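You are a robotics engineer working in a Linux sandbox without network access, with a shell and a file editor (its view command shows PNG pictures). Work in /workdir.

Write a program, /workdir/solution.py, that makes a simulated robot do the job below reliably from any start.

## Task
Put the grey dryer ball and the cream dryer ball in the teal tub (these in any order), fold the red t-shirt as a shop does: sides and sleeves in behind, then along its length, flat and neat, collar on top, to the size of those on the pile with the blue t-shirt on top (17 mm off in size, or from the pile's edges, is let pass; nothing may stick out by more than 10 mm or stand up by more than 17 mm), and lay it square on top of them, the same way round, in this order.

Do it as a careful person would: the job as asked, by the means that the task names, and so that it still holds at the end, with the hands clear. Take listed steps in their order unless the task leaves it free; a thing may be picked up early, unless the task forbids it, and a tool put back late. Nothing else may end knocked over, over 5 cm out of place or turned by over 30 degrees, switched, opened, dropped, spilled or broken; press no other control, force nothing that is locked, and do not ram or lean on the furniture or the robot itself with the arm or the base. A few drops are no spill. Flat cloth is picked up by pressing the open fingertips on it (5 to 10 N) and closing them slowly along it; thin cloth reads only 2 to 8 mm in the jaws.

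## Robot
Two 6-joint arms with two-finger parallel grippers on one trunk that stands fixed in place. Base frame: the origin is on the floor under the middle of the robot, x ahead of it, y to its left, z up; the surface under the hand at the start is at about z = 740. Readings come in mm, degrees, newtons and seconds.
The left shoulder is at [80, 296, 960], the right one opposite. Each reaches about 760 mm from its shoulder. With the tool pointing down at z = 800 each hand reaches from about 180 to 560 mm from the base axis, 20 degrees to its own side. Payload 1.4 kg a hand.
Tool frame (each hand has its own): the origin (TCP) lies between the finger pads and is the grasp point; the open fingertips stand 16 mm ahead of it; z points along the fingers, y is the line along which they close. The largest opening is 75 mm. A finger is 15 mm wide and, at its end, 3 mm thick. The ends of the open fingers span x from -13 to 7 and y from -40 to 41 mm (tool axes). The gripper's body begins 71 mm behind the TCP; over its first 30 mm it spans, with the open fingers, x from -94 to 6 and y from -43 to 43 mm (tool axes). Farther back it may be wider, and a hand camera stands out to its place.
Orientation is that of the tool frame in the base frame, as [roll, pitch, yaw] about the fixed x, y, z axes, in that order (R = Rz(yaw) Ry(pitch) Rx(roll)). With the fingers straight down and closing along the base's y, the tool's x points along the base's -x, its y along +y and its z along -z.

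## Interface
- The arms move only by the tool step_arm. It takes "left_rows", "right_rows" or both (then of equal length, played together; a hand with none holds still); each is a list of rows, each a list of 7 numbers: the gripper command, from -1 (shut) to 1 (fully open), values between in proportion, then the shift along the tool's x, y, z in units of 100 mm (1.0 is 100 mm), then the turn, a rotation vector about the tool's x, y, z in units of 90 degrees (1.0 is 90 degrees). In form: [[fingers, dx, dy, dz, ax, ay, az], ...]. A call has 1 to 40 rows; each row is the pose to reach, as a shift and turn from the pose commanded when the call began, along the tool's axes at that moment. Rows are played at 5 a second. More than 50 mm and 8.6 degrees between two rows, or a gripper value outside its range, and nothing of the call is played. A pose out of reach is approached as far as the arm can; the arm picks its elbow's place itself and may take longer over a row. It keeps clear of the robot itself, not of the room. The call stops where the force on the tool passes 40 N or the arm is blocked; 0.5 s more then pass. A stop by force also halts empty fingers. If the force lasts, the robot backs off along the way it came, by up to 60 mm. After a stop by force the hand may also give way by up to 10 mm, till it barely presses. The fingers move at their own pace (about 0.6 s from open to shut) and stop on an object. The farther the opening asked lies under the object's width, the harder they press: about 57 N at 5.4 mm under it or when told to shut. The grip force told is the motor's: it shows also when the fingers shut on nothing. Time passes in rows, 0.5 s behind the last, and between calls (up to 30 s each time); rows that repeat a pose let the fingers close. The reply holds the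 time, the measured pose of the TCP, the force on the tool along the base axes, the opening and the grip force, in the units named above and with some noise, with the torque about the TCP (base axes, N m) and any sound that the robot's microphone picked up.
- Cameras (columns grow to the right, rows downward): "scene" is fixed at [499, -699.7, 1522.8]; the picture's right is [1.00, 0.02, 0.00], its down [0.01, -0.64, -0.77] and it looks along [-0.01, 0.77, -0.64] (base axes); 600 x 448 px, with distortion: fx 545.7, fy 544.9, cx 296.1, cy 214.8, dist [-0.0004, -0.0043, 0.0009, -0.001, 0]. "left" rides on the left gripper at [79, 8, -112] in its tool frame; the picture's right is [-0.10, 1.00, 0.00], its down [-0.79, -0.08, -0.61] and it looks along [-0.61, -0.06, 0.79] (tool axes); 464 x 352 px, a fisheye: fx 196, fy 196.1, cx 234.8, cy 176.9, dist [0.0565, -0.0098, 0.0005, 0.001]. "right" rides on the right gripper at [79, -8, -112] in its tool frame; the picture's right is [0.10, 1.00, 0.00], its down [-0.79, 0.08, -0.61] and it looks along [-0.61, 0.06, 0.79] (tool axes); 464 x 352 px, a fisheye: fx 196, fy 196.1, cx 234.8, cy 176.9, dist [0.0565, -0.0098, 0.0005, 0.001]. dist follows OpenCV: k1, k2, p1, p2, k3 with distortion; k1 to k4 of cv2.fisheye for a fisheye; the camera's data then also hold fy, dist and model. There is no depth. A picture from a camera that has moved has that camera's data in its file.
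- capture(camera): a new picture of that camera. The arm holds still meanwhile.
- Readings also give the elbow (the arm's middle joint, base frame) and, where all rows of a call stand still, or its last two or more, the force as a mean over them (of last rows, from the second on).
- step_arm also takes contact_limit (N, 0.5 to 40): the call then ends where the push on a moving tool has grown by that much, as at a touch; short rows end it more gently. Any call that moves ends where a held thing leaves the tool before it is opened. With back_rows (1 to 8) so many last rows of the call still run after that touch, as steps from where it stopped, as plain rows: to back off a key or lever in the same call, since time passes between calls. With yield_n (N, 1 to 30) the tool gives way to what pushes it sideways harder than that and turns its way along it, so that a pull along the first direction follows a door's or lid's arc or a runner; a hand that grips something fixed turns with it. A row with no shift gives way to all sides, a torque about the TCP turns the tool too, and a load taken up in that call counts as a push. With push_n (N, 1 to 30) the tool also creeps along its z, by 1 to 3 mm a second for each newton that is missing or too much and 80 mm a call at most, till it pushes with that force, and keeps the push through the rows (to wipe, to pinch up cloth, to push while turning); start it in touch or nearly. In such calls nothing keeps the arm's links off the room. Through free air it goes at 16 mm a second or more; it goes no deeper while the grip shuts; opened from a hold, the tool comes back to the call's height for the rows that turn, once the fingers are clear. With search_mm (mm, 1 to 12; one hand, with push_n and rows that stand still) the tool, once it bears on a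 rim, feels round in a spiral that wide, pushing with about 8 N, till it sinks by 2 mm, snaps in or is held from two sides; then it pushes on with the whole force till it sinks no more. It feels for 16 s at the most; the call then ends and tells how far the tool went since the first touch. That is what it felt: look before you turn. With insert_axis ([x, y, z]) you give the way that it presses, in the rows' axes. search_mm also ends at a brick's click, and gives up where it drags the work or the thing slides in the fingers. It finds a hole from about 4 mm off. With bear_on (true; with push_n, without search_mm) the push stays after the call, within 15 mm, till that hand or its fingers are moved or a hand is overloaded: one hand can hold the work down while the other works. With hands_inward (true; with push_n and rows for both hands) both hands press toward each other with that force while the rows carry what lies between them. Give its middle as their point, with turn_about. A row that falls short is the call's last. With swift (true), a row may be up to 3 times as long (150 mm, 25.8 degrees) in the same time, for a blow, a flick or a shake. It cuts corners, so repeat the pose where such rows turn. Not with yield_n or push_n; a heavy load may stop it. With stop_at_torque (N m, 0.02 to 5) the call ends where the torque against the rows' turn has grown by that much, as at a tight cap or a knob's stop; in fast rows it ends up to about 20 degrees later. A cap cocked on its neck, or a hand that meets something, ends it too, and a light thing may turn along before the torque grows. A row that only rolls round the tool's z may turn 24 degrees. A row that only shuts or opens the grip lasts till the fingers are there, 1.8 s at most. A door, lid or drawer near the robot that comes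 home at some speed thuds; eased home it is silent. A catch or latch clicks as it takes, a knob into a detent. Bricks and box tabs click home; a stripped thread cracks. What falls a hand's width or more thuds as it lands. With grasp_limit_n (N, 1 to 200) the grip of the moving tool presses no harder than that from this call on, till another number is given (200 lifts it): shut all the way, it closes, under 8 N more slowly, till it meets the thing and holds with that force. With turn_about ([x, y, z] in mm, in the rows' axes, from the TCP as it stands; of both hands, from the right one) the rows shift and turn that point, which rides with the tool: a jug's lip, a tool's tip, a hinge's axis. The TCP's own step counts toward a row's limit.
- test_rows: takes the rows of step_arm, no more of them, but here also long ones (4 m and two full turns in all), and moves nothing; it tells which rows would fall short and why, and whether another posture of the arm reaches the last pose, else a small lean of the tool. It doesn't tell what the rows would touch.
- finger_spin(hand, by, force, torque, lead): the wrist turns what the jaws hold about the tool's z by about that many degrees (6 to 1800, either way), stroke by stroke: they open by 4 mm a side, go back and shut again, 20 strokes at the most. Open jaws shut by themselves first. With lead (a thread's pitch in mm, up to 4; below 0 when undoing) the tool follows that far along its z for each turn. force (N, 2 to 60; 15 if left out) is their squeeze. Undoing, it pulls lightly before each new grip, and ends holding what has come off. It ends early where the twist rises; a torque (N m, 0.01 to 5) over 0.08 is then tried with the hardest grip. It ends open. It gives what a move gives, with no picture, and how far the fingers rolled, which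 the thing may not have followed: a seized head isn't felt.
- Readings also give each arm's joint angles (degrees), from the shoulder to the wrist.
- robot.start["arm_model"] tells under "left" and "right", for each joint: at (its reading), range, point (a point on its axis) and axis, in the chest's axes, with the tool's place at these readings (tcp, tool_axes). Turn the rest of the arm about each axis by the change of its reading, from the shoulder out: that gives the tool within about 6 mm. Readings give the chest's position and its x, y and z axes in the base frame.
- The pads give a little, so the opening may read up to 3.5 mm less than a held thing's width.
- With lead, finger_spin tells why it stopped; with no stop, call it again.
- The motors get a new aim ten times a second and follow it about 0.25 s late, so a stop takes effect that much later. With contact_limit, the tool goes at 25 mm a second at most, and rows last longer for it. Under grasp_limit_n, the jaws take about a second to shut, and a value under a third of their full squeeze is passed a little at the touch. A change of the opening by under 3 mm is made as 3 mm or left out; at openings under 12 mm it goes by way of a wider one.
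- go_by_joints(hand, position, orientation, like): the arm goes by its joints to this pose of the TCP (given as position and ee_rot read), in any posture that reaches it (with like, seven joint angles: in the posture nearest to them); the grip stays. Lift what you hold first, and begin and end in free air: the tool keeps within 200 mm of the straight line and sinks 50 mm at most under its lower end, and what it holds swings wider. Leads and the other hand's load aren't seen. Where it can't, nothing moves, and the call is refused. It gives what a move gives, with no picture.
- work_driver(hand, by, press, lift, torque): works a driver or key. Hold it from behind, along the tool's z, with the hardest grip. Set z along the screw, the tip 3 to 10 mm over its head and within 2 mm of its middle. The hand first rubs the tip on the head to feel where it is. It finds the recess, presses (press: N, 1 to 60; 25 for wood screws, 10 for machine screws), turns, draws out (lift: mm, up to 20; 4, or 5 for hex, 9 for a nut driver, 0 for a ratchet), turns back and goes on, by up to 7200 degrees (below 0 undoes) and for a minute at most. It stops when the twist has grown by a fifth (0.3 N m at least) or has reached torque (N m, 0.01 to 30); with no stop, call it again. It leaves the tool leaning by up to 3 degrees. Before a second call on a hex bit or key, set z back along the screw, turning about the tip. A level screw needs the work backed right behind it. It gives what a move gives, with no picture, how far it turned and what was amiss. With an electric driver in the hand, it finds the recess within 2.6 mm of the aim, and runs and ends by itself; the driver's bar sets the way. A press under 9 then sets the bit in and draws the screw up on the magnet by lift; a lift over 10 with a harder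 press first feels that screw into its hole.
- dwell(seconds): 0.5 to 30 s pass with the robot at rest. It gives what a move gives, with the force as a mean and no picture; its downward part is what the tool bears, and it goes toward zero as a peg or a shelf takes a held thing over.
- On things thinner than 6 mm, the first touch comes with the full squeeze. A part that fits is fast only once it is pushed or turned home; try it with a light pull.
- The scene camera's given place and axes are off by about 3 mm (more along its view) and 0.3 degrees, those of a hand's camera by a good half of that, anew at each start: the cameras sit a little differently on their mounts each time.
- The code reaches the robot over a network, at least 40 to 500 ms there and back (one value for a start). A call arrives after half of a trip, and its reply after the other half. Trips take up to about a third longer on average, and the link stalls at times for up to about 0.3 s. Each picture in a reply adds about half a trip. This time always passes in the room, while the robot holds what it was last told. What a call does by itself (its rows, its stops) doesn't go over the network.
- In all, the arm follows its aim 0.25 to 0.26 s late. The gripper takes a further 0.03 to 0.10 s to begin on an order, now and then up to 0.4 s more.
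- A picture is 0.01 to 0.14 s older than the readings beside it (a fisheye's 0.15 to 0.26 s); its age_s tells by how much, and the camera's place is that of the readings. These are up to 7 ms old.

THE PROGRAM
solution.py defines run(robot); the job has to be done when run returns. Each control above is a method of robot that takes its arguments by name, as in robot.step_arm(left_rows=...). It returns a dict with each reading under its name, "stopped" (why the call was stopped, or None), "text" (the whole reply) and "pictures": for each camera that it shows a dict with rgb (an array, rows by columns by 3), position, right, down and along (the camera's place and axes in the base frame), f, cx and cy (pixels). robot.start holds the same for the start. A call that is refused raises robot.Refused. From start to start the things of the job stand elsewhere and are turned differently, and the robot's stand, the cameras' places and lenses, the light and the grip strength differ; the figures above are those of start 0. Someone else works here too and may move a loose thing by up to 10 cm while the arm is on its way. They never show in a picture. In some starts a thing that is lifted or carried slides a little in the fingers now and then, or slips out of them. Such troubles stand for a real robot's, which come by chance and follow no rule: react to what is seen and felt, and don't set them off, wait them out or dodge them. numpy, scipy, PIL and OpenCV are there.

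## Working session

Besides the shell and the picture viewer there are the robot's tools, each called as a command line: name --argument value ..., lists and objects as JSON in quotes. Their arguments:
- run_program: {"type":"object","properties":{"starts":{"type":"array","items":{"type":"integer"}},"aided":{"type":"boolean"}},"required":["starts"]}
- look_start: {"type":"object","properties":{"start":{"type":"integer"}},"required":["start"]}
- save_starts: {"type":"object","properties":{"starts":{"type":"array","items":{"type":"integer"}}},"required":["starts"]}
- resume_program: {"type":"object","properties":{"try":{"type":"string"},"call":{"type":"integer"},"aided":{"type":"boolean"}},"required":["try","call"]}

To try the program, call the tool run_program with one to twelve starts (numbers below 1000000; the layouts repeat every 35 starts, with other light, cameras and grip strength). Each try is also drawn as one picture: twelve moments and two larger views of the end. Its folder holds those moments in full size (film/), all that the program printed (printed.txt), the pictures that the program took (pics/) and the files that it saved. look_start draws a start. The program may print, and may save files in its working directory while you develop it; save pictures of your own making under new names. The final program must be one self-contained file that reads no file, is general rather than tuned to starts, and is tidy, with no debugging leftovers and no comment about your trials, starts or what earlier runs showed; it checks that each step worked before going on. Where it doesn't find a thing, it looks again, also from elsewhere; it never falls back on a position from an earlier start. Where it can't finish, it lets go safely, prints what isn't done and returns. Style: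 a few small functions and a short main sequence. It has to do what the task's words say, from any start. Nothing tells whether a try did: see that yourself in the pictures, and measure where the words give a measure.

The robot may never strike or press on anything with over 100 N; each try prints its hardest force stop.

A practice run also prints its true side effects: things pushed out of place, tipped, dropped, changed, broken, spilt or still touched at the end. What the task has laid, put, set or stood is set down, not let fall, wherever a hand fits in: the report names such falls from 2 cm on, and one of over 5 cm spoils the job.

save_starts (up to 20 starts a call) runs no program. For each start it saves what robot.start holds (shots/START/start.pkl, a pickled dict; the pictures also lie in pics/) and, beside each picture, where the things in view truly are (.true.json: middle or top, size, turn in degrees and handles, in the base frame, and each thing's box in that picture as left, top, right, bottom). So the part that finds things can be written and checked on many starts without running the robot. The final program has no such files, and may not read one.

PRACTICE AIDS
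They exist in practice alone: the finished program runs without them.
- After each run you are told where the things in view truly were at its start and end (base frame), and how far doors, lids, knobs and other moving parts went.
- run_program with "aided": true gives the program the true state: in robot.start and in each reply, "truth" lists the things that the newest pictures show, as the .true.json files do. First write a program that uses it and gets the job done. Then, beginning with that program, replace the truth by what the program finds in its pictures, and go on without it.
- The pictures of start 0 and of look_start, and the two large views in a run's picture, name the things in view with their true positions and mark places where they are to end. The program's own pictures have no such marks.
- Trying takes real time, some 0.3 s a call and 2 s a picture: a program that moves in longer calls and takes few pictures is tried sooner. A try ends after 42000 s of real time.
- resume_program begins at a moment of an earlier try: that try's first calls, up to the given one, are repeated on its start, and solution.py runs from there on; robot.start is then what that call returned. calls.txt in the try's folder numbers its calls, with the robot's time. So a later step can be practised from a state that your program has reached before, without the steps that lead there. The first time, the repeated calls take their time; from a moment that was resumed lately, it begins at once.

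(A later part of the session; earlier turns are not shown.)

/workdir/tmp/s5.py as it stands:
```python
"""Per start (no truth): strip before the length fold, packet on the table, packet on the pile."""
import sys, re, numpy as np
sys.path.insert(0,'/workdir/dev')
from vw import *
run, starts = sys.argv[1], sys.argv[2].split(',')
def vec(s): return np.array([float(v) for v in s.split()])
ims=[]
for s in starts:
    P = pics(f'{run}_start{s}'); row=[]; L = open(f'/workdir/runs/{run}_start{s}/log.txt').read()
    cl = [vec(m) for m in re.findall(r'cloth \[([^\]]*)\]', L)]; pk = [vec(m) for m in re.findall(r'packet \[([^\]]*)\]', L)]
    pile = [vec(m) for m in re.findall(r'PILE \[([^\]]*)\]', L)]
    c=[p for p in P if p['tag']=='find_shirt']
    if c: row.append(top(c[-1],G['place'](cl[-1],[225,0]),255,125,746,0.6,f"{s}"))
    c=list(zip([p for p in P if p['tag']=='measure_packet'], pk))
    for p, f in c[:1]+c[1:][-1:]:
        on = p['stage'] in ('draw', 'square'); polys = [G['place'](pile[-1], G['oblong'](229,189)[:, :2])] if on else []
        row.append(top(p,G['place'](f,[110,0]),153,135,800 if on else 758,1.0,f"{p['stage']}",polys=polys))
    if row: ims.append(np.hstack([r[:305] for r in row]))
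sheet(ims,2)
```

run_program --starts '[581,582,589,574,568,575,593,570,561,579,590,586]' --aided true

```text
start 581: the program ran to its end; ended at 413 s after 188 calls; force stops 0; side effects: none; picture: runs/030_start581/film.png
truly, at the start (base frame, mm): grey dryer ball middle [367.0, 169.0, 764.0], turned -113.0 degrees; teal tub top [470.0, 280.0, 744.0], turned -90.0 degrees; cream dryer ball middle [394.0, -300.0, 764.0], turned -102.0 degrees; red t-shirt middle [456.0, -70.0, 742.0], its own corners (two of the hem, then the upper outer ends) [[224.0, -237.0, 742.0], [225.0, 96.0, 742.0], [571.0, 182.0, 743.0], [571.0, -323.0, 743.0]], the middle of its top edge [659.0, -70.0, 742.0], 100% lying open; teal tub middle [470.0, 280.0, 762.0], turned -90.0 degrees; folded blue t-shirt middle [327.0, -479.0, 771.0], turned -89.0 degrees; folded yellow t-shirt middle [326.0, -476.0, 750.0], turned -92.0 degrees
truly, at the end (base frame, mm): grey dryer ball middle [424.0, 281.0, 768.0], turned -65.0 degrees; cream dryer ball middle [500.0, 276.0, 769.0], turned -29.0 degrees; red t-shirt middle [327.0, -478.0, 794.0], its own corners (two of the hem, then the upper outer ends) [[393.0, -459.0, 791.0], [395.0, -496.0, 791.0], [387.0, -433.0, 800.0], [341.0, -484.0, 788.0]], the middle of its top edge [446.0, -486.0, 776.0], 28% lying open; folded blue t-shirt middle [327.0, -479.0, 771.0], turned -89.0 degrees; folded yellow t-shirt middle [326.0, -476.0, 750.0], turned -92.0 degrees; teal tub middle [470.0, 280.0, 762.0], turned -90.0 degrees

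start 582: the program ran to its end; ended at 450 s after 218 calls; force stops 0; side effects: none; picture: runs/030_start582/film.png
truly, at the start (base frame, mm): grey dryer ball middle [432.0, 159.0, 764.0], turned -87.0 degrees; teal tub top [470.0, 280.0, 744.0], turned -90.0 degrees; cream dryer ball middle [599.0, -388.0, 764.0], turned -55.0 degrees; red t-shirt middle [456.0, -70.0, 742.0], its own corners (two of the hem, then the upper outer ends) [[224.0, -237.0, 742.0], [225.0, 96.0, 742.0], [571.0, 182.0, 743.0], [571.0, -323.0, 743.0]], the middle of its top edge [659.0, -70.0, 742.0], 100% lying open; folded blue t-shirt middle [328.0, -426.0, 771.0], turned -89.0 degrees; folded yellow t-shirt middle [327.0, -423.0, 750.0], turned -92.0 degrees; teal tub middle [470.0, 280.0, 762.0], turned -90.0 degrees
truly, at the end (base frame, mm): grey dryer ball middle [424.0, 281.0, 768.0], turned -41.0 degrees; teal tub top [470.0, 280.0, 744.0], turned -90.0 degrees; cream dryer ball middle [491.0, 281.0, 769.0], turned 39.0 degrees; red t-shirt middle [320.0, -426.0, 793.0], its own corners (two of the hem, then the upper outer ends) [[386.0, -431.0, 790.0], [387.0, -465.0, 791.0], [377.0, -364.0, 795.0], [329.0, -434.0, 789.0]], the middle of its top edge [447.0, -429.0, 779.0], 31% lying open; folded blue t-shirt middle [327.0, -426.0, 771.0], turned -89.0 degrees; folded yellow t-shirt middle [326.0, -423.0, 750.0], turned -92.0 degrees; teal tub middle [470.0, 280.0, 762.0], turned -90.0 degrees

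start 589: the program ran to its end; ended at 473 s after 189 calls; force stops 0; side effects: none; picture: runs/030_start589/film.png
truly, at the start (base frame, mm): grey dryer ball middle [380.0, 117.0, 764.0], turned -74.0 degrees; teal tub top [420.0, 230.0, 744.0], turned -90.0 degrees; cream dryer ball middle [545.0, -423.0, 764.0], turned -102.0 degrees; red t-shirt middle [406.0, -120.0, 742.0], its own corners (two of the hem, then the upper outer ends) [[174.0, -287.0, 742.0], [175.0, 46.0, 742.0], [521.0, 132.0, 743.0], [521.0, -373.0, 743.0]], the middle of its top edge [609.0, -120.0, 742.0], 100% lying open; folded blue t-shirt middle [287.0, -531.0, 771.0], turned -90.0 degrees; folded yellow t-shirt middle [285.0, -529.0, 750.0], turned -93.0 degrees; teal tub middle [420.0, 230.0, 762.0], turned -90.0 degrees
truly, at the end (base frame, mm): grey dryer ball middle [466.0, 229.0, 768.0], turned -20.0 degrees; teal tub top [420.0, 230.0, 744.0], turned -90.0 degrees; cream dryer ball middle [369.0, 229.0, 769.0], turned -9.0 degrees; red t-shirt middle [290.0, -528.0, 793.0], its own corners (two of the hem, then the upper outer ends) [[355.0, -508.0, 791.0], [363.0, -538.0, 790.0], [339.0, -472.0, 796.0], [346.0, -575.0, 791.0]], the middle of its top edge [407.0, -525.0, 772.0], 27% lying open; folded blue t-shirt middle [287.0, -531.0, 771.0], turned -90.0 degrees; folded yellow t-shirt middle [285.0, -529.0, 750.0], turned -93.0 degrees; teal tub middle [420.0, 230.0, 762.0], turned -90.0 degrees

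start 574: the program ran to its end; ended at 426 s after 189 calls; force stops 0; side effects: none; picture: runs/030_start574/film.png
truly, at the start (base frame, mm): grey dryer ball middle [385.0, 136.0, 764.0], turned -58.0 degrees; teal tub top [520.0, 230.0, 744.0], turned -90.0 degrees; cream dryer ball middle [658.0, -459.0, 764.0], turned -160.0 degrees; red t-shirt middle [506.0, -120.0, 742.0], its own corners (two of the hem, then the upper outer ends) [[274.0, -287.0, 742.0], [275.0, 46.0, 742.0], [621.0, 132.0, 743.0], [621.0, -373.0, 743.0]], the middle of its top edge [709.0, -120.0, 742.0], 100% lying open; folded blue t-shirt middle [391.0, -489.0, 771.0], turned -83.0 degrees; folded yellow t-shirt middle [391.0, -482.0, 750.0], turned -85.0 degrees; teal tub middle [520.0, 230.0, 762.0], turned -90.0 degrees
truly, at the end (base frame, mm): grey dryer ball middle [571.0, 230.0, 769.0], turned -37.0 degrees; teal tub top [520.0, 230.0, 744.0], turned -90.0 degrees; cream dryer ball middle [474.0, 234.0, 769.0], turned -48.0 degrees; red t-shirt middle [387.0, -485.0, 794.0], its own corners (two of the hem, then the upper outer ends) [[453.0, -457.0, 792.0], [459.0, -485.0, 791.0], [431.0, -418.0, 796.0], [411.0, -504.0, 790.0]], the middle of its top edge [507.0, -471.0, 780.0], 27% lying open; folded blue t-shirt middle [391.0, -489.0, 771.0], turned -83.0 degrees; folded yellow t-shirt middle [391.0, -482.0, 750.0], turned -85.0 degrees; teal tub middle [520.0, 230.0, 762.0], turned -90.0 degrees
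Stopped because the folded shirt does not match the pile's edges. Not done: the shirt square on the pile.

start 568: the program ran to its end; ended at 424 s after 187 calls; force stops 0; side effects: none; picture: runs/030_start568/film.png
truly, at the start (base frame, mm): grey dryer ball middle [370.0, 246.0, 764.0], turned -102.0 degrees; teal tub top [420.0, 380.0, 744.0], turned -90.0 degrees; cream dryer ball middle [502.0, -294.0, 764.0], turned -56.0 degrees; red t-shirt middle [406.0, 30.0, 742.0], its own corners (two of the hem, then the upper outer ends) [[175.0, -137.0, 742.0], [175.0, 196.0, 742.0], [521.0, 282.0, 743.0], [521.0, -222.0, 743.0]], the middle of its top edge [609.0, 30.0, 742.0], 100% lying open; folded blue t-shirt middle [279.0, -341.0, 771.0], turned -89.0 degrees; folded yellow t-shirt middle [277.0, -338.0, 750.0], turned -92.0 degrees; teal tub middle [420.0, 380.0, 762.0], turned -90.0 degrees
truly, at the end (base frame, mm): grey dryer ball middle [374.0, 382.0, 768.0], turned -94.0 degrees; cream dryer ball middle [467.0, 381.0, 768.0], turned 23.0 degrees; red t-shirt middle [280.0, -338.0, 793.0], its own corners (two of the hem, then the upper outer ends) [[351.0, -307.0, 792.0], [352.0, -347.0, 790.0], [302.0, -337.0, 786.0], [331.0, -386.0, 796.0]], the middle of its top edge [397.0, -327.0, 777.0], 28% lying open; folded blue t-shirt middle [279.0, -341.0, 771.0], turned -89.0 degrees; folded yellow t-shirt middle [277.0, -338.0, 750.0], turned -92.0 degrees; teal tub middle [420.0, 380.0, 762.0], turned -90.0 degrees

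start 575: the program ran to its end; ended at 440 s after 185 calls; force stops 0; side effects: none; picture: runs/030_start575/film.png
truly, at the start (base frame, mm): grey dryer ball middle [343.0, 161.0, 764.0], turned -110.0 degrees; teal tub top [520.0, 280.0, 744.0], turned -90.0 degrees; cream dryer ball middle [685.0, -429.0, 764.0], turned 177.0 degrees; red t-shirt middle [506.0, -70.0, 742.0], its own corners (two of the hem, then the upper outer ends) [[274.0, -237.0, 742.0], [275.0, 96.0, 742.0], [621.0, 182.0, 743.0], [621.0, -323.0, 743.0]], the middle of its top edge [709.0, -70.0, 742.0], 100% lying open; folded blue t-shirt middle [390.0, -438.0, 771.0], turned -85.0 degrees; folded yellow t-shirt middle [391.0, -431.0, 750.0], turned -87.0 degrees; teal tub middle [520.0, 280.0, 762.0], turned -90.0 degrees
truly, at the end (base frame, mm): grey dryer ball middle [561.0, 279.0, 768.0], turned -88.0 degrees; teal tub top [520.0, 280.0, 744.0], turned -90.0 degrees; cream dryer ball middle [481.0, 279.0, 769.0], turned -67.0 degrees; red t-shirt middle [388.0, -438.0, 793.0], its own corners (two of the hem, then the upper outer ends) [[464.0, -411.0, 790.0], [465.0, -451.0, 791.0], [436.0, -380.0, 796.0], [435.0, -478.0, 790.0]], the middle of its top edge [506.0, -437.0, 782.0], 29% lying open; folded blue t-shirt middle [390.0, -438.0, 771.0], turned -85.0 degrees; folded yellow t-shirt middle [391.0, -431.0, 750.0], turned -87.0 degrees; teal tub middle [520.0, 280.0, 762.0], turned -90.0 degrees

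start 593: the program ran to its end; ended at 435 s after 189 calls; force stops 0; side effects: none; picture: runs/030_start593/film.png
truly, at the start (base frame, mm): grey dryer ball middle [452.0, 217.0, 764.0], turned -110.0 degrees; teal tub top [520.0, 330.0, 744.0], turned -90.0 degrees; cream dryer ball middle [576.0, -381.0, 764.0], turned -170.0 degrees; red t-shirt middle [506.0, -20.0, 742.0], its own corners (two of the hem, then the upper outer ends) [[274.0, -187.0, 742.0], [275.0, 146.0, 742.0], [621.0, 232.0, 743.0], [621.0, -273.0, 743.0]], the middle of its top edge [709.0, -20.0, 742.0], 100% lying open; folded blue t-shirt middle [384.0, -412.0, 771.0], turned -92.0 degrees; folded yellow t-shirt middle [382.0, -411.0, 750.0], turned -95.0 degrees; teal tub middle [520.0, 330.0, 762.0], turned -90.0 degrees
truly, at the end (base frame, mm): grey dryer ball middle [471.0, 329.0, 768.0], turned -76.0 degrees; teal tub top [520.0, 330.0, 744.0], turned -90.0 degrees; cream dryer ball middle [555.0, 329.0, 769.0], turned -69.0 degrees; red t-shirt middle [384.0, -412.0, 794.0], its own corners (two of the hem, then the upper outer ends) [[453.0, -393.0, 792.0], [457.0, -423.0, 792.0], [441.0, -355.0, 800.0], [397.0, -429.0, 790.0]], the middle of its top edge [502.0, -421.0, 780.0], 27% lying open; folded blue t-shirt middle [384.0, -412.0, 771.0], turned -92.0 degrees; folded yellow t-shirt middle [382.0, -411.0, 750.0], turned -95.0 degrees; teal tub middle [520.0, 330.0, 762.0], turned -90.0 degrees

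start 570: the program ran to its end; ended at 438 s after 187 calls; force stops 0; side effects: none; picture: runs/030_start570/film.png
truly, at the start (base frame, mm): grey dryer ball middle [291.0, 190.0, 764.0], turned -70.0 degrees; teal tub top [470.0, 330.0, 744.0], turned -90.0 degrees; cream dryer ball middle [651.0, -343.0, 764.0], turned -11.0 degrees; red t-shirt middle [456.0, -20.0, 742.0], its own corners (two of the hem, then the upper outer ends) [[224.0, -187.0, 742.0], [225.0, 146.0, 742.0], [571.0, 232.0, 743.0], [571.0, -273.0, 743.0]], the middle of its top edge [659.0, -20.0, 742.0], 100% lying open; folded blue t-shirt middle [335.0, -366.0, 771.0], turned -86.0 degrees; folded yellow t-shirt middle [336.0, -360.0, 750.0], turned -88.0 degrees; teal tub middle [470.0, 330.0, 762.0], turned -90.0 degrees
truly, at the end (base frame, mm): grey dryer ball middle [425.0, 329.0, 768.0], turned -44.0 degrees; cream dryer ball middle [519.0, 330.0, 769.0], turned 66.0 degrees; red t-shirt middle [329.0, -367.0, 793.0], its own corners (two of the hem, then the upper outer ends) [[398.0, -341.0, 790.0], [404.0, -379.0, 791.0], [375.0, -311.0, 795.0], [389.0, -409.0, 791.0]], the middle of its top edge [450.0, -369.0, 782.0], 28% lying open; folded blue t-shirt middle [335.0, -366.0, 771.0], turned -86.0 degrees; folded yellow t-shirt middle [336.0, -360.0, 750.0], turned -88.0 degrees; teal tub middle [470.0, 330.0, 762.0], turned -90.0 degrees

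start 561: the program ran to its end; ended at 407 s after 185 calls; force stops 0; side effects: none; picture: runs/030_start561/film.png
truly, at the start (base frame, mm): grey dryer ball middle [312.0, 242.0, 764.0], turned -113.0 degrees; teal tub top [420.0, 380.0, 744.0], turned -90.0 degrees; cream dryer ball middle [564.0, -354.0, 764.0], turned 56.0 degrees; red t-shirt middle [406.0, 30.0, 742.0], its own corners (two of the hem, then the upper outer ends) [[174.0, -137.0, 742.0], [175.0, 196.0, 742.0], [521.0, 282.0, 743.0], [521.0, -223.0, 743.0]], the middle of its top edge [609.0, 30.0, 742.0], 100% lying open; folded blue t-shirt middle [288.0, -333.0, 771.0], turned -89.0 degrees; folded yellow t-shirt middle [286.0, -330.0, 750.0], turned -91.0 degrees; teal tub middle [420.0, 380.0, 762.0], turned -90.0 degrees
truly, at the end (base frame, mm): grey dryer ball middle [469.0, 381.0, 768.0], turned -99.0 degrees; cream dryer ball middle [372.0, 381.0, 768.0], turned 141.0 degrees; red t-shirt middle [278.0, -331.0, 793.0], its own corners (two of the hem, then the upper outer ends) [[347.0, -304.0, 791.0], [351.0, -341.0, 789.0], [331.0, -278.0, 791.0], [326.0, -388.0, 797.0]], the middle of its top edge [400.0, -330.0, 783.0], 28% lying open; folded blue t-shirt middle [288.0, -333.0, 771.0], turned -89.0 degrees; folded yellow t-shirt middle [286.0, -330.0, 750.0], turned -91.0 degrees; teal tub middle [420.0, 380.0, 762.0], turned -90.0 degrees

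start 579: the program ran to its end; ended at 429 s after 189 calls; force stops 0; side effects: none; picture: runs/030_start579/film.png
truly, at the start (base frame, mm): grey dryer ball middle [341.0, 332.0, 764.0], turned -97.0 degrees; teal tub top [420.0, 430.0, 744.0], turned -90.0 degrees; cream dryer ball middle [581.0, -208.0, 764.0], turned -102.0 degrees; red t-shirt middle [406.0, 80.0, 742.0], its own corners (two of the hem, then the upper outer ends) [[174.0, -87.0, 742.0], [175.0, 246.0, 742.0], [521.0, 332.0, 743.0], [521.0, -173.0, 743.0]], the middle of its top edge [609.0, 80.0, 742.0], 100% lying open; folded blue t-shirt middle [288.0, -283.0, 771.0], turned -89.0 degrees; folded yellow t-shirt middle [286.0, -280.0, 750.0], turned -91.0 degrees; teal tub middle [420.0, 430.0, 762.0], turned -90.0 degrees
truly, at the end (base frame, mm): grey dryer ball middle [375.0, 431.0, 768.0], turned -151.0 degrees; cream dryer ball middle [464.0, 431.0, 768.0], turned -33.0 degrees; red t-shirt middle [281.0, -280.0, 794.0], its own corners (two of the hem, then the upper outer ends) [[342.0, -260.0, 790.0], [351.0, -286.0, 789.0], [332.0, -217.0, 792.0], [342.0, -337.0, 795.0]], the middle of its top edge [404.0, -272.0, 783.0], 26% lying open; folded blue t-shirt middle [288.0, -283.0, 771.0], turned -89.0 degrees; teal tub middle [420.0, 430.0, 762.0], turned -90.0 degrees; folded yellow t-shirt middle [286.0, -280.0, 750.0], turned -91.0 degrees

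start 590: the program ran to its end; ended at 495 s after 192 calls; force stops 0; side effects: none; picture: runs/030_start590/film.png
truly, at the start (base frame, mm): grey dryer ball middle [345.0, 143.0, 764.0], turned -103.0 degrees; teal tub top [470.0, 280.0, 744.0], turned -90.0 degrees; cream dryer ball middle [627.0, -351.0, 764.0], turned -172.0 degrees; red t-shirt middle [456.0, -70.0, 742.0], its own corners (two of the hem, then the upper outer ends) [[224.0, -237.0, 742.0], [225.0, 96.0, 742.0], [571.0, 182.0, 743.0], [571.0, -323.0, 743.0]], the middle of its top edge [659.0, -70.0, 742.0], 100% lying open; teal tub middle [470.0, 280.0, 762.0], turned -90.0 degrees; folded blue t-shirt middle [335.0, -468.0, 771.0], turned -88.0 degrees; folded yellow t-shirt middle [334.0, -464.0, 750.0], turned -90.0 degrees
truly, at the end (base frame, mm): grey dryer ball middle [516.0, 280.0, 768.0], turned -76.0 degrees; teal tub top [470.0, 280.0, 744.0], turned -90.0 degrees; cream dryer ball middle [421.0, 284.0, 769.0], turned -40.0 degrees; red t-shirt middle [333.0, -469.0, 794.0], its own corners (two of the hem, then the upper outer ends) [[412.0, -453.0, 791.0], [412.0, -499.0, 790.0], [382.0, -416.0, 808.0], [316.0, -446.0, 790.0]], the middle of its top edge [450.0, -477.0, 782.0], 28% lying open; folded blue t-shirt middle [335.0, -468.0, 771.0], turned -88.0 degrees; folded yellow t-shirt middle [334.0, -464.0, 750.0], turned -90.0 degrees; teal tub middle [470.0, 280.0, 762.0], turned -90.0 degrees

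start 586: the program ran to its end; ended at 464 s after 191 calls; force stops 0; side effects: none; picture: runs/030_start586/film.png
truly, at the start (base frame, mm): grey dryer ball middle [372.0, 187.0, 764.0], turned -74.0 degrees; teal tub top [470.0, 330.0, 744.0], turned -90.0 degrees; cream dryer ball middle [403.0, -240.0, 764.0], turned -57.0 degrees; red t-shirt middle [456.0, -20.0, 742.0], its own corners (two of the hem, then the upper outer ends) [[224.0, -187.0, 742.0], [225.0, 146.0, 742.0], [571.0, 232.0, 743.0], [571.0, -273.0, 743.0]], the middle of its top edge [659.0, -20.0, 742.0], 100% lying open; teal tub middle [470.0, 330.0, 762.0], turned -90.0 degrees; folded blue t-shirt middle [336.0, -424.0, 771.0], turned -90.0 degrees; folded yellow t-shirt middle [334.0, -422.0, 750.0], turned -93.0 degrees
truly, at the end (base frame, mm): grey dryer ball middle [516.0, 331.0, 768.0], turned -53.0 degrees; teal tub top [470.0, 330.0, 744.0], turned -90.0 degrees; cream dryer ball middle [422.0, 330.0, 768.0], turned 13.0 degrees; red t-shirt middle [336.0, -423.0, 793.0], its own corners (two of the hem, then the upper outer ends) [[410.0, -397.0, 791.0], [410.0, -432.0, 790.0], [394.0, -374.0, 799.0], [343.0, -414.0, 787.0]], the middle of its top edge [452.0, -437.0, 781.0], 27% lying open; folded blue t-shirt middle [336.0, -424.0, 771.0], turned -90.0 degrees; folded yellow t-shirt middle [334.0, -422.0, 750.0], turned -93.0 degrees; teal tub middle [470.0, 330.0, 762.0], turned -90.0 degrees
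```

```bash
cd /workdir; python tmp/q1.py 030; OMP_NUM_THREADS=1 python tmp/p1.py 030; python tmp/s5.py 030 581,582,589,574,568,575,593,570,561,579,590,586
```

```text
030_start561 table size [218.5 177.5] out 2.0 2.0 dyaw -1.8 | pile size [221.  178.2] box 232 186 out 4.0 4.0 off0 [-3.8  1.3 -0.8] off [-5.4  1.4 -0.7] top 819
030_start568 table size [220.7 183. ] out 3.0 1.0 dyaw -1.0 | pile size [213.6 181.1] box 223 188 out 4.0 3.0 off0 [-2.   2.7  1.6] off [-2.1  3.3  1.5] top 815
030_start570 table size [216.9 181.4] out 2.0 2.0 dyaw -0.2 | pile size [221.4 180.1] box 235 192 out 7.0 4.0 off0 [-0.7 -2.7 -1.2] off [-5.3 -3.8 -0.4] top 814
030_start574 table size [221.9 173.9] out 3.0 1.0 dyaw 0.1 | pile size [220. 166.] box 234 175 out 4.0 5.0 off0 [-0.9  0.2 -1. ] off [-3.5 -0.7 -1.5] top 812
030_start575 table size [215.5 185.5] out 2.0 2.0 dyaw -0.8 | pile size [219.7 179.6] box 230 192 out 6.0 7.0 off0 [-0.1 -1.7 -3.2] off [-3.4 -1.8 -2.8] top 814
030_start579 table size [222.2 174.3] out 2.0 3.0 dyaw 0.9 | pile size [224.3 170.7] box 236 180 out 5.0 4.0 off0 [-3.7  2.5  1.5] off [-4.1  2.1  1.6] top 814
030_start581 table size [218.6 184.5] out 3.0 2.0 dyaw 0.4 | pile size [217.2 180.3] box 226 190 out 4.0 6.0 off0 [ 3.   1.1 -2.1] off [-1.2 -0.1 -2.7] top 813
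030_start582 table size [224.9 198.3] out 9.0 3.0 dyaw 2.2 | pile size [225.3 187.1] box 238 205 out 11.0 6.0 off0 [-1.4  2.7 -1.4] off [-4.6  2.1 -1.2] top 814
030_start586 table size [217.1 183.3] out 3.0 3.0 dyaw -1.0 | pile size [215.6 181.8] box 225 194 out 8.0 4.0 off0 [ 4.5 -0.9 -0.7] off [ 0.9 -1.7 -1. ] top 812
030_start589 table size [224.8 180.2] out 3.0 3.0 dyaw 0.5 | pile size [215.3 179.8] box 224 190 out 5.0 5.0 off0 [8.3 0.7 1.7] off [6.2 2.1 1.7] top 812
030_start590 table size [218.8 186.6] out 3.0 5.0 dyaw 3.1 | pile size [214.7 180.7] box 226 195 out 5.0 9.0 off0 [ 4.6 -5.8 -4.1] off [ 0.7 -1.6 -3.3] top 815
030_start593 table size [220.9 175.7] out 2.0 4.0 dyaw -0.5 | pile size [218.  172.6] box 227 184 out 7.0 5.0 off0 [ 2.7 -0.4  0.4] off [-0.8 -1.5  0.5] top 812
first side 1 9
030 570 strip [ nan 181.  nan 179. 180. 181.] packet [177. 179. 182. 184. 184. 177.] L [89. 90. 90. 92. 92. 88.] R [88. 89. 92. 92. 93. 89.] box 192 held [409. -71.] [407.  69.]
030 574 strip [165. 170. 169. 173. 174. 175.] packet [152. 177. 181. 181. 177. 173.] L [88. 89. 90. 90. 89. 88.] R [64. 88. 91. 91. 88. 84.] box 175 held [408. -69.] [409.  71.]
030 575 strip [175. 177. 177. 178. 179. 181.] packet [180. 183. 187. 190. 192. 186.] L [89. 92. 94. 96. 97. 92.] R [91. 91. 93. 94. 95. 94.] box 192 held [408. -69.] [408.  72.]
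030 581 strip [173. 177.  nan 175. 175. 177.] packet [181. 182.  nan 189. 185. 180.] L [90. 90. 93. 95. 93. 90.] R [91. 92. nan 94. 91. 90.] box 190 held [409. -71.] [409.  69.]
030 582 strip [170. 176. 176. 178. 179. 179.] packet [186. 192. 202. 210. 191. 187.] L [ 93.  94.  97. 100.  99.  95.] R [ 94.  98. 105. 109.  92.  92.] box 205 held [408. -67.] [411.  70.]
030 586 strip [ nan 174.  nan 176. 179. 182.] packet [180. 182. 186. 189. 189. 182.] L [90. 91. 93. 95. 95. 91.] R [90. 91. 94. 94. 94. 91.] box 194 held [408. -69.] [407.  68.]
030 589 strip [169. 170. 168. 169. 170. 172.] packet [179. 183.  nan 187. 187. 186.] L [89. 91. 93. 92. 93. 93.] R [89. 92. nan 95. 94. 93.] box 190 held [411. -70.] [407.  69.]
030 590 strip [171. 177. 175. 176. 177. 177.] packet [180. 180. 186. 193. 194. 187.] L [ 89.  89.  93.  98. 100.  96.] R [91. 90. 93. 95. 95. 91.] box 195 held [409. -67.] [408.  70.]
030 593 strip [ nan 170.  nan 173. 173. 176.] packet [174. 174. 177. 181. 181. 176.] L [88. 88. 88. 91. 91. 88.] R [86. 86. 89. 90. 90. 89.] box 184 held [408. -72.] [409.  68.]
mean strip [[85.0, 87.0, 87.0, 88.0, 87.0, 88.0], [86.0, 88.0, 86.0, 87.0, 89.0, 90.0]] packet [177. 181. 186. 189. 187. 182.] sd [9. 5. 7. 8. 5. 5.] box 190.8 7.5
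first side -1 3
030 561 strip [175. 176.  nan 173. 174. 174.] packet [175. 175. 179. 181. 180. 177.] L [88. 88. 89. 91. 91. 88.] R [87. 87. 90. 90. 89. 89.] box 186 held [409. -71.] [411.  70.]
030 568 strip [175. 177.  nan 175. 176. 175.] packet [178. 180. 186. 187. 186. 182.] L [91. 90. 92. 93. 93. 90.] R [86. 90. 94. 94. 93. 92.] box 188 held [411. -70.] [410.  70.]
030 579 strip [165. 170. 168. 169. 170. 171.] packet [174. 173. 175. 179. 178. 175.] L [87. 86. 87. 90. 89. 89.] R [87. 87. 88. 90. 88. 86.] box 180 held [409. -69.] [408.  71.]
mean strip [[86.0, 87.0, 86.0, 86.0, 87.0, 86.0], [86.0, 87.0, 84.0, 86.0, 86.0, 87.0]] packet [176. 176. 180. 182. 181. 178.] sd [2. 3. 4. 3. 3. 3.] box 184.6 3.4
/workdir/v/a.png (1842, 1384, 3)
```

View /workdir/v/a.png

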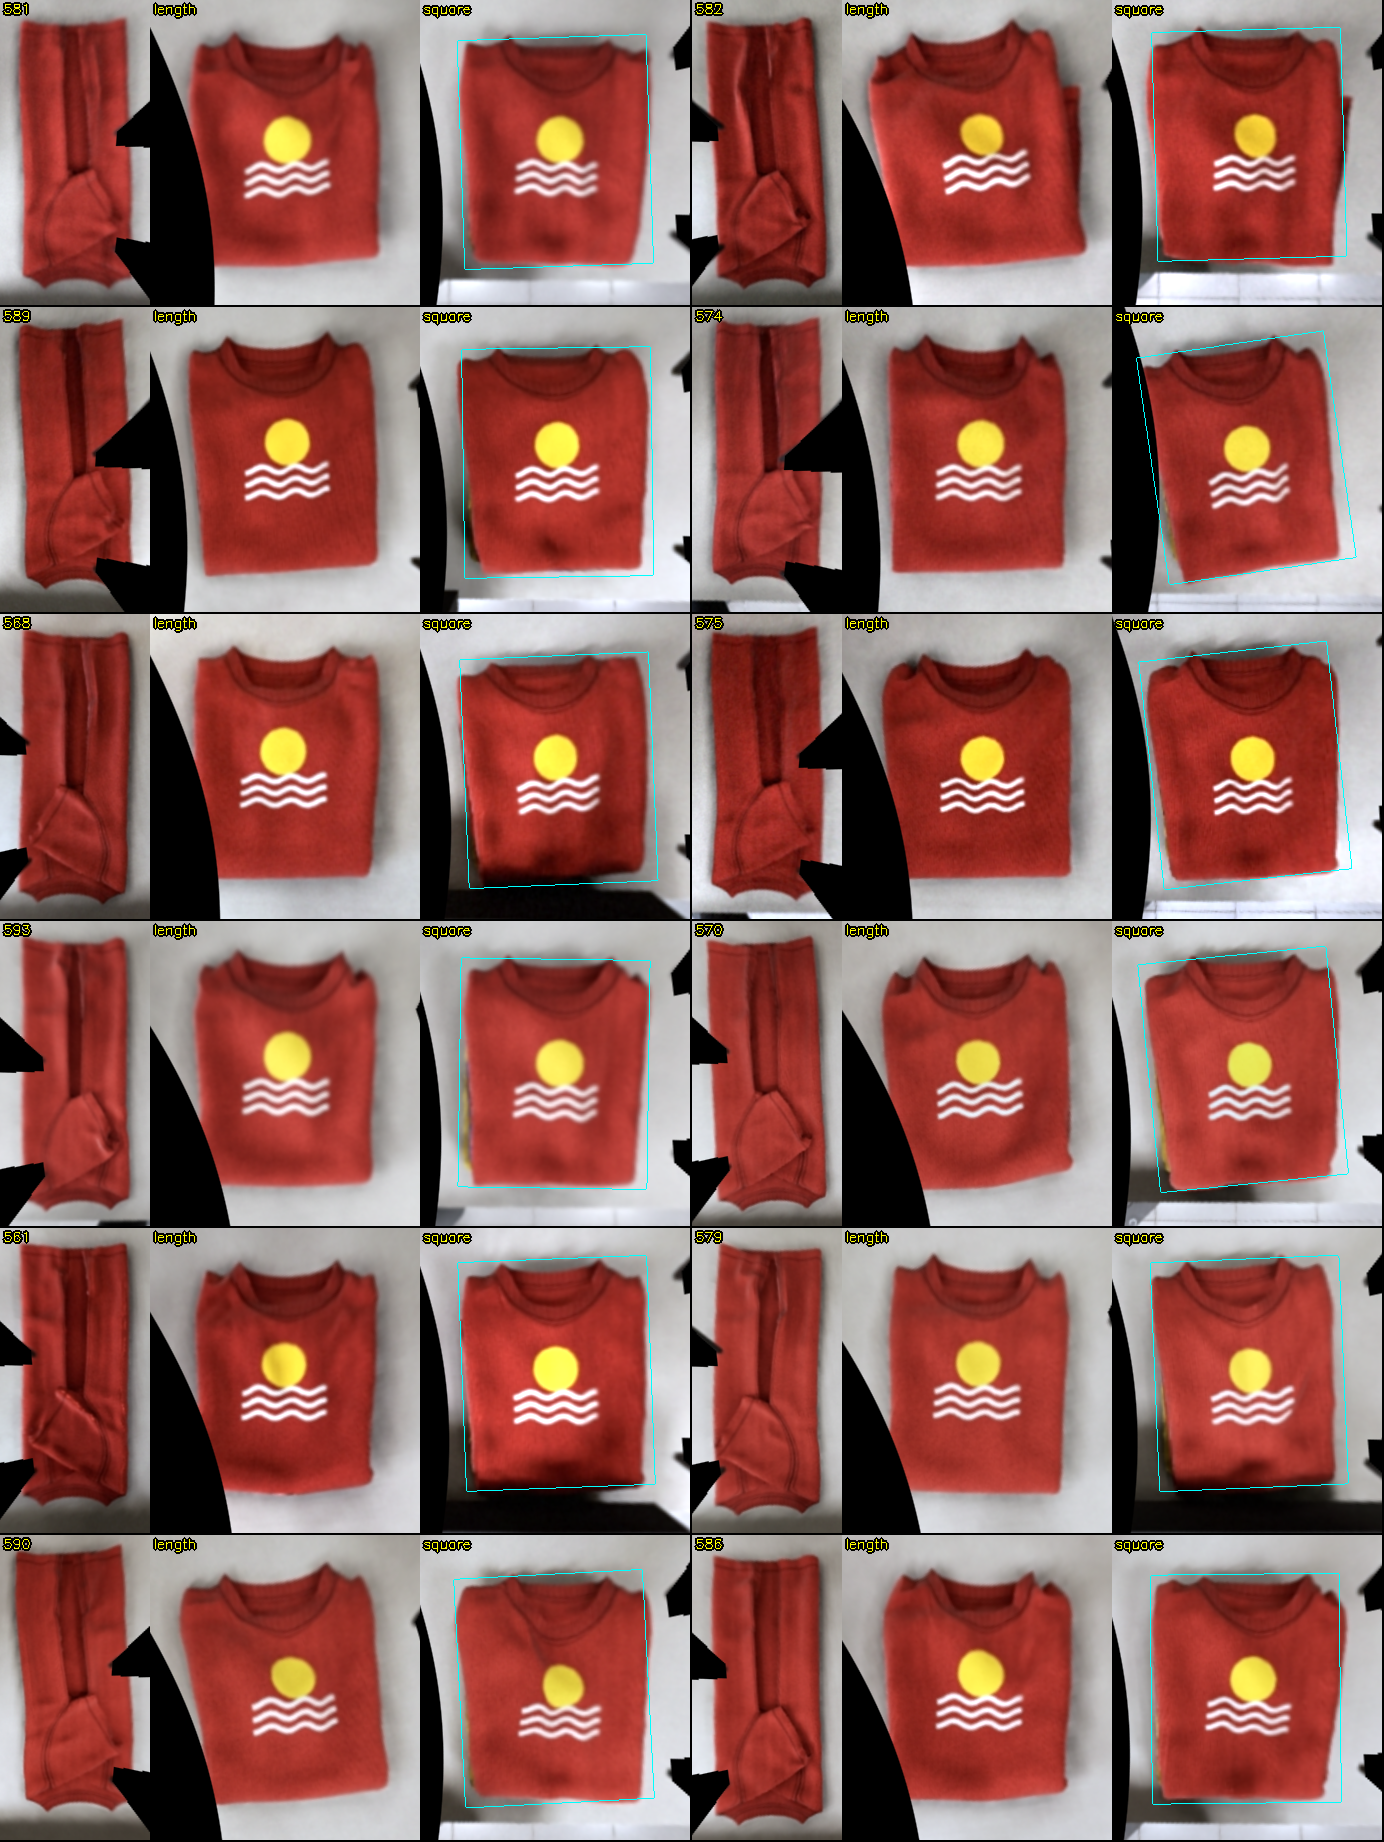

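```bash
cd /workdir; for s in 581 582 589 574 568 575 593 570 561 579 590 586; do grep "== end\|TROUBLE" runs/030_start$s/log.txt | tr '\n' ' '; done; echo; ls -la --time-style=full-iso runs/030_start58[12]/ | grep -E "log|film.png|p001"; sed -n '/== flat/,/== behind/p' runs/030_start582/log.txt | grep -v "park\|travel" | cut -c1-260; nproc; uptime
```

```text
== end [409.3|3568] == end [445.7|3636] == end [467.7|3899] TROUBLE the folded shirt does not match the pile's edges == end [418.6|3517] == end [435.4|3691] == end [430.8|3618] == end [433.0|3630] == end [401.7|3460] == end [423.1|3627] == end [489.0|3980] == end [459.5|3752] 
-rw-r--r--   1 agent agent 1129723 1970-01-01 00:00:00.000000000 +0000 film.png
-rw-r--r--   1 agent agent   27896 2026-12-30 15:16:23.835108637 +0000 log.txt
-rw-r--r--   1 agent agent  808304 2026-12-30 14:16:48.854982003 +0000 p001.pkl
-rw-r--r--   1 agent agent 1230482 1970-01-01 00:00:00.000000000 +0000 film.png
-rw-r--r--   1 agent agent   41687 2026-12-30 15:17:57.675670595 +0000 log.txt
-rw-r--r--   1 agent agent  808304 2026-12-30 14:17:13.343830284 +0000 p001.pkl
== flat [149.4|467]
  pic 36 right find_shirt flat
  cloth [226.3 -65.4  -0.4] 1062
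TRUTH flat {'centre': [456.0, -70.0, 742.0], 'corners': [[224.0, -237.0, 742.0], [571.0, -323.0, 743.0], [571.0, 182.0, 743.0], [225.0, 96.0, 742.0]], 'top_z': 747.0, 'own_corners': [[224.0, -237.0, 742.0], [225.0, 96.0, 742.0], [571.0, 182.0, 743.0], [571.0, 
== side 1 [161.2|493]
  pic 37 left pinch side 1
  local left [-4.3 -4.2  0. ] 166 tilt [-4.  0. -0.] True
  pic 38 right pinch side 1
  local right [-3.1 -1.5  0. ] 112 tilt [-4.  0. -0.] True
[177.2|540] pinch/play l at [556.1 180.9 740.7] err [-4.5  1.6 -0.3] rot [0.1 0.7 0.1] F [1.6 0.7 7. ] w 30.3
[177.2|540] pinch/play r at [241.4  88.7 743.2] err [ 1.2 -1.8  2.2] rot [-0.3 -0.2  0. ] F [-3.4 -5.9  6.6] w 30.3
[178.9|582] pinch/play l at [553.9 161.  741.5] err [-2.1 -4.9  0.5] rot [-1.2  0.7  0.1] F [-5.4  3.2  6.4] w 2.0
[178.9|582] pinch/play r at [238.   65.6 743.8] err [-3.3 -8.1  2.8] rot [-2.   1.1  0.4] F [2.9 5.9 5.1] w 2.0
  held {'left': array([332.5, 237.6]), 'right': array([ 17.2, 140.7])}
[184.8|826] carry/play l at [ 554.5 -129.8  806.7] err [-2.7  0.5 -9.6] rot [0.5 0.8 0.2] F [ 1.5 -2.7 -1.4] w 24.1
[184.8|826] carry/play r at [ 269.4 -228.9  877.3] err [-1.9  0.7  1.6] rot [0.3 0.1 0. ] F [-2.1  1.2  0.9] w 24.1
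  pic 39 left find_shirt side 1
  cloth [215.3 -83.3   1.5] 1016
TRUTH side 1 {'centre': [449.0, -101.0, 744.0], 'corners': [[221.0, -236.0, 742.0], [570.0, -314.0, 742.0], [643.0, 23.0, 746.0], [216.0, 5.0, 750.0]], 'top_z': 760.0, 'own_corners': [[221.0, -236.0, 742.0], [225.0, -60.0, 752.0], [563.0, -135.0, 754.0], [570.
  stray (200, 480) 0 [89.3]
  stray (-30, 200) 0 [87.2]
== side 2 [191.9|846]
[203.1|977] slide/play l at [582.5 112.5 810.3] err [-1.2 -0.8 -4.7] rot [ 0.1  0.7 -0.3] F [ 0.4  0.  -2.4] w 75.1
[203.1|977] slide/play r at [310.1  42.2 814.3] err [ 1.5 -1.2 -0.7] rot [-0.5 -0.  -0.4] F [ 1.8  4.3 -1.5] w 75.1
  pic 40 left find_shirt side 2
  cloth [237.2  62.8  -0.5] 1206
TRUTH side 2 {'centre': [470.0, 34.0, 744.0], 'corners': [[238.0, -95.0, 742.0], [581.0, -185.0, 742.0], [669.0, 149.0, 746.0], [240.0, 148.0, 750.0]], 'top_z': 760.0, 'own_corners': [[238.0, -95.0, 742.0], [247.0, 84.0, 752.0], [582.0, -5.0, 754.0], [581.0, -
  pic 41 right pinch side 2
  local right [-3.3  7.   0. ] 166 tilt [ 4. -0. -0.] True
  pic 42 left pinch side 2
  local left [0.9 6.4 0. ] 150 tilt [ 4. -0.  0.] True
[226.1|1058] pinch/play r at [ 567.7 -184.2  738.9] err [-1.  -0.1 -2.1] rot [-0.2  0.3 -0. ] F [6.4 0.8 6.5] w 30.3
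[226.1|1058] pinch/play l at [251.5 -90.1 747.8] err [-1.2 -1.6  6.8] rot [-0.6 -0.1 -0.2] F [-4.6  7.8  8.3] w 30.3
[227.7|1110] pinch/play r at [ 562.7 -164.1  739.5] err [-5.2  5.1 -1.5] rot [0.9 1.2 0.1] F [-7.2 -2.8  4.9] w 2.0
[227.7|1110] pinch/play l at [250.3 -74.1 748.8] err [-1.4  1.   7.8] rot [ 0.5  0.5 -0.1] F [ 1.8 -7.2  5.9] w 2.0
  held {'right': array([ 336. , -236.1]), 'left': array([  14.8, -144.1])}
[233.6|1271] carry/play r at [567.1 123.1 808.5] err [-3.2 -0.8 -7.9] rot [-0.7  0.7 -0. ] F [ 4.2  3.2 -0.8] w 23.8
[233.6|1271] carry/play l at [288.4 226.6 874.5] err [ 0.1 -1.5 -1.3] rot [-0.1 -0.2  0.3] F [-5.9 -2.3 -0.8] w 23.8
  pic 43 right find_shirt side 2
  cloth [235.5  77.2  -1.7] 1036
TRUTH side 2 {'centre': [467.0, 63.0, 746.0], 'corners': [[657.0, -30.0, 747.0], [667.0, 141.0, 747.0], [239.0, 151.0, 749.0], [235.0, -11.0, 744.0]], 'top_z': 764.0, 'own_corners': [[246.0, 55.0, 751.0], [244.0, 85.0, 751.0], [578.0, -10.0, 750.0], [578.0, 12
  stray (200, 480) 0 [90.3]
  stray (-30, 200) 0 [88.8]
== centre [239.9|1287]
[251.0|1386] slide/play r at [581.5 -81.5 811.2] err [ 0.1  0.5 -3.8] rot [0.1 0.4 0.1] F [ 7.9  3.5 -2. ] w 74.5
[251.0|1386] slide/play l at [308.5 -14.1 813.4] err [ 2.1 -2.1 -1.6] rot [ 0.4 -0.4  0.2] F [ 2.  -2.9 -1.7] w 74.8
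  pic 44 right find_shirt centre
  cloth [236.9 -45.5   3.7] 1186
TRUTH centre {'centre': [467.0, -35.0, 746.0], 'corners': [[243.0, -127.0, 755.0], [665.0, -108.0, 747.0], [657.0, 64.0, 746.0], [237.0, 35.0, 748.0]], 'top_z': 765.0, 'own_corners': [[251.0, -60.0, 752.0], [246.0, -31.0, 751.0], [585.0, -98.0, 748.0], [568.0,
== turn [257.9|1403]
[270.2|1599] slide/play r at [ 487.3 -148.7  813.6] err [ 0.7  0.4 -1.4] rot [0.2 0.2 0. ] F [-0.7 -1.1 -2.5] w 74.5
[270.2|1599] slide/play l at [404.4 108.7 814.9] err [-2.6 -0.8 -0.1] rot [-0.5  0.3 -0.1] F [ 0.7  0.4 -1.6] w 74.8
[289.9|1928] slide/play l at [554.9  75.6 812.3] err [-0.1  1.2 -2.7] rot [-0.  -0.1  0. ] F [ 0.1  0.1 -2. ] w 74.8
[289.9|1928] slide/play r at [ 360.3 -115.   814.2] err [-0.7 -0.7 -0.8] rot [-0.   0.  -0.2] F [ 0.4  0.2 -2.5] w 74.5
  TEXT slide/play ['right hand out of reach, approached as far as the arm can: row 26 (row 26: the arm would meet the other arm; short by 22.0 mm and 0.0 degrees)']
[309.8|2180] slide/play l at [587.6 -40.  776.3] err [ -2.  -65.4 -38.7] rot [0.7 0.9 0.1] F [ 1.1 -1.2 -3.1] w 74.8
[309.8|2180] slide/play r at [332.2  38.9 763.9] err [ -1.1  66.7 -51.1] rot [-0.8  0.  -0.1] F [ 0.4  0.2 -1. ] w 74.5
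  pic 45 left find_shirt turn
  cloth [666.    6.  183.3] 1002
TRUTH turn {'centre': [440.0, -1.0, 746.0], 'corners': [[250.0, -96.0, 746.0], [668.0, -71.0, 747.0], [660.0, 94.0, 742.0], [249.0, 77.0, 746.0]], 'top_z': 765.0, 'own_corners': [[654.0, 27.0, 750.0], [660.0, -6.0, 750.0], [329.0, 63.0, 748.0], [337.0, -64.0, 
== length [316.7|2200]
  pic 46 left pinch length
  local left [14.2  3.8  0. ] 154 tilt [-1.2 -2.8 -0. ] True
  pic 47 right pinch length
  local right [38.7 49.5  0. ] 14 tilt [ 1.5 -2.6 -0. ] False
  pic 48 right find_shirt length
  cloth [684.9  10.4 183. ] 936
TRUTH length {'centre': [440.0, -1.0, 746.0], 'corners': [[250.0, -96.0, 746.0], [668.0, -71.0, 747.0], [660.0, 94.0, 742.0], [249.0, 77.0, 746.0]], 'top_z': 765.0, 'own_corners': [[654.0, 27.0, 750.0], [660.0, -6.0, 750.0], [329.0, 63.0, 748.0], [337.0, -64.0
  TEXT slide/play ['left hand out of reach, approached as far as the arm can: row 1 (row 1: the arm would meet the other arm; short by 20.0 mm and 4.0 degrees)', 'right hand out of reach, approached as far as the arm can: row 1 (row 1: the arm would meet the o
[341.1|2284] slide/play r at [308.5  25.  826.2] err [-263.2   85.    11.2] rot [-3.7  9.5 35.8] F [0.4 1.  0. ] w 75.1
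[341.1|2284] slide/play l at [428.5   0.8 916.9] err [131.9 -44.4 101.9] rot [ 12.   -7.6 -23. ] F [-0.6  0.7 -1.3] w 74.8
  reordered left [-2.6 -1.1  0.4]
  reordered right [-0.   0.2  1.7]
  pic 49 right find_shirt length
  cloth [683.4  16.7 183.6] 1004
TRUTH length {'centre': [440.0, -1.0, 746.0], 'corners': [[250.0, -96.0, 746.0], [668.0, -71.0, 747.0], [660.0, 94.0, 742.0], [249.0, 77.0, 746.0]], 'top_z': 765.0, 'own_corners': [[654.0, 27.0, 750.0], [660.0, -6.0, 750.0], [329.0, 63.0, 748.0], [337.0, -64.0
== length [351.2|2311]
  pic 50 left pinch length
  local left [ -4.3 -10.1   0. ] 154 tilt [-1.1 -2.8  0. ] True
  pic 51 right pinch length
  local right [-1.3  0.5  0. ] 160 tilt [ 1.5 -2.6 -0. ] True
  TEXT pinch/play ['hardest press of base, trunk or arm so far: 63 N']
[372.6|2385] pinch/play l at [253.6  53.8 750.4] err [ 3.  -4.2  9.4] rot [-1.4 -0.5 -0. ] F [-2.   4.  16.3] w 30.3
[372.6|2385] pinch/play r at [263.5 -86.  745.1] err [0.1 1.2 4.1] rot [0.4 0.  0. ] F [-1.7 -1.6 11.3] w 30.3
  TEXT pinch/play ['hardest press of base, trunk or arm so far: 63 N']
[374.2|2435] pinch/play l at [276.1  39.1 751.6] err [ 8.7 -9.  10.6] rot [-2.6 -1.7 -0.3] F [-4.1  2.6 11.4] w 2.0
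[374.2|2435] pinch/play r at [279.5 -76.1 745.9] err [2.9 2.5 4.9] rot [0.7 0.1 0.1] F [-2.7 -3.   9.1] w 3.4
  held {'left': array([408.2, -67.2]), 'right': array([410.8,  70.3])}
  hem [672.3  16.3 183.5] strip [683.4  16.7 183.6] back 53.87732651500676
  slant left 40 36.0
  slant right 40 36.0
  TEXT carry/play ['hardest press of base, trunk or arm so far: 63 N']
[379.9|2605] carry/play l at [619.1  86.7 770.9] err [-1.2 -1.8  0.9] rot [-0.   0.1 -0.2] F [-8.4  2.2  0.7] w 2.0
[379.9|2605] carry/play r at [630.9 -64.6 772.5] err [-1.3 -0.   2.5] rot [ 0.2 -0.3  0.3] F [-3.5 -0.6 -0.5] w 3.4
  TEXT roll_over/play ['hardest press of base, trunk or arm so far: 63 N']
[381.5|2637] roll_over/play l at [619.   89.2 826.6] err [-1.3  0.7 -3.4] rot [ 0.   0.3 -0. ] F [10.1 -3.  -0.2] w 45.9
[381.5|2637] roll_over/play r at [629.6 -66.3 823.8] err [-2.6 -1.7 -6.2] rot [-0.2  0.7 -0. ] F [-0.3  0.  -1.5] w 45.6
  pic 52 right measure_packet length
  packet [417.6  -7.    5.7] [224.9 198.3] tips [  -2.1  237.6 -108.   102.6]
TRUTH length {'centre': [520.0, 1.0, 754.0], 'corners': [[426.0, -101.0, 747.0], [651.0, -67.0, 750.0], [620.0, 103.0, 750.0], [418.0, 78.0, 768.0]], 'top_z': 777.0, 'own_corners': [[584.0, 2.0, 749.0], [587.0, -34.0, 749.0], [564.0, 71.0, 760.0], [527.0, -3.0
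== behind [390.2|2656]
2
 18:17:44 up 1 day, 12:38,  0 users,  load average: 0.23, 0.08, 0.02
```

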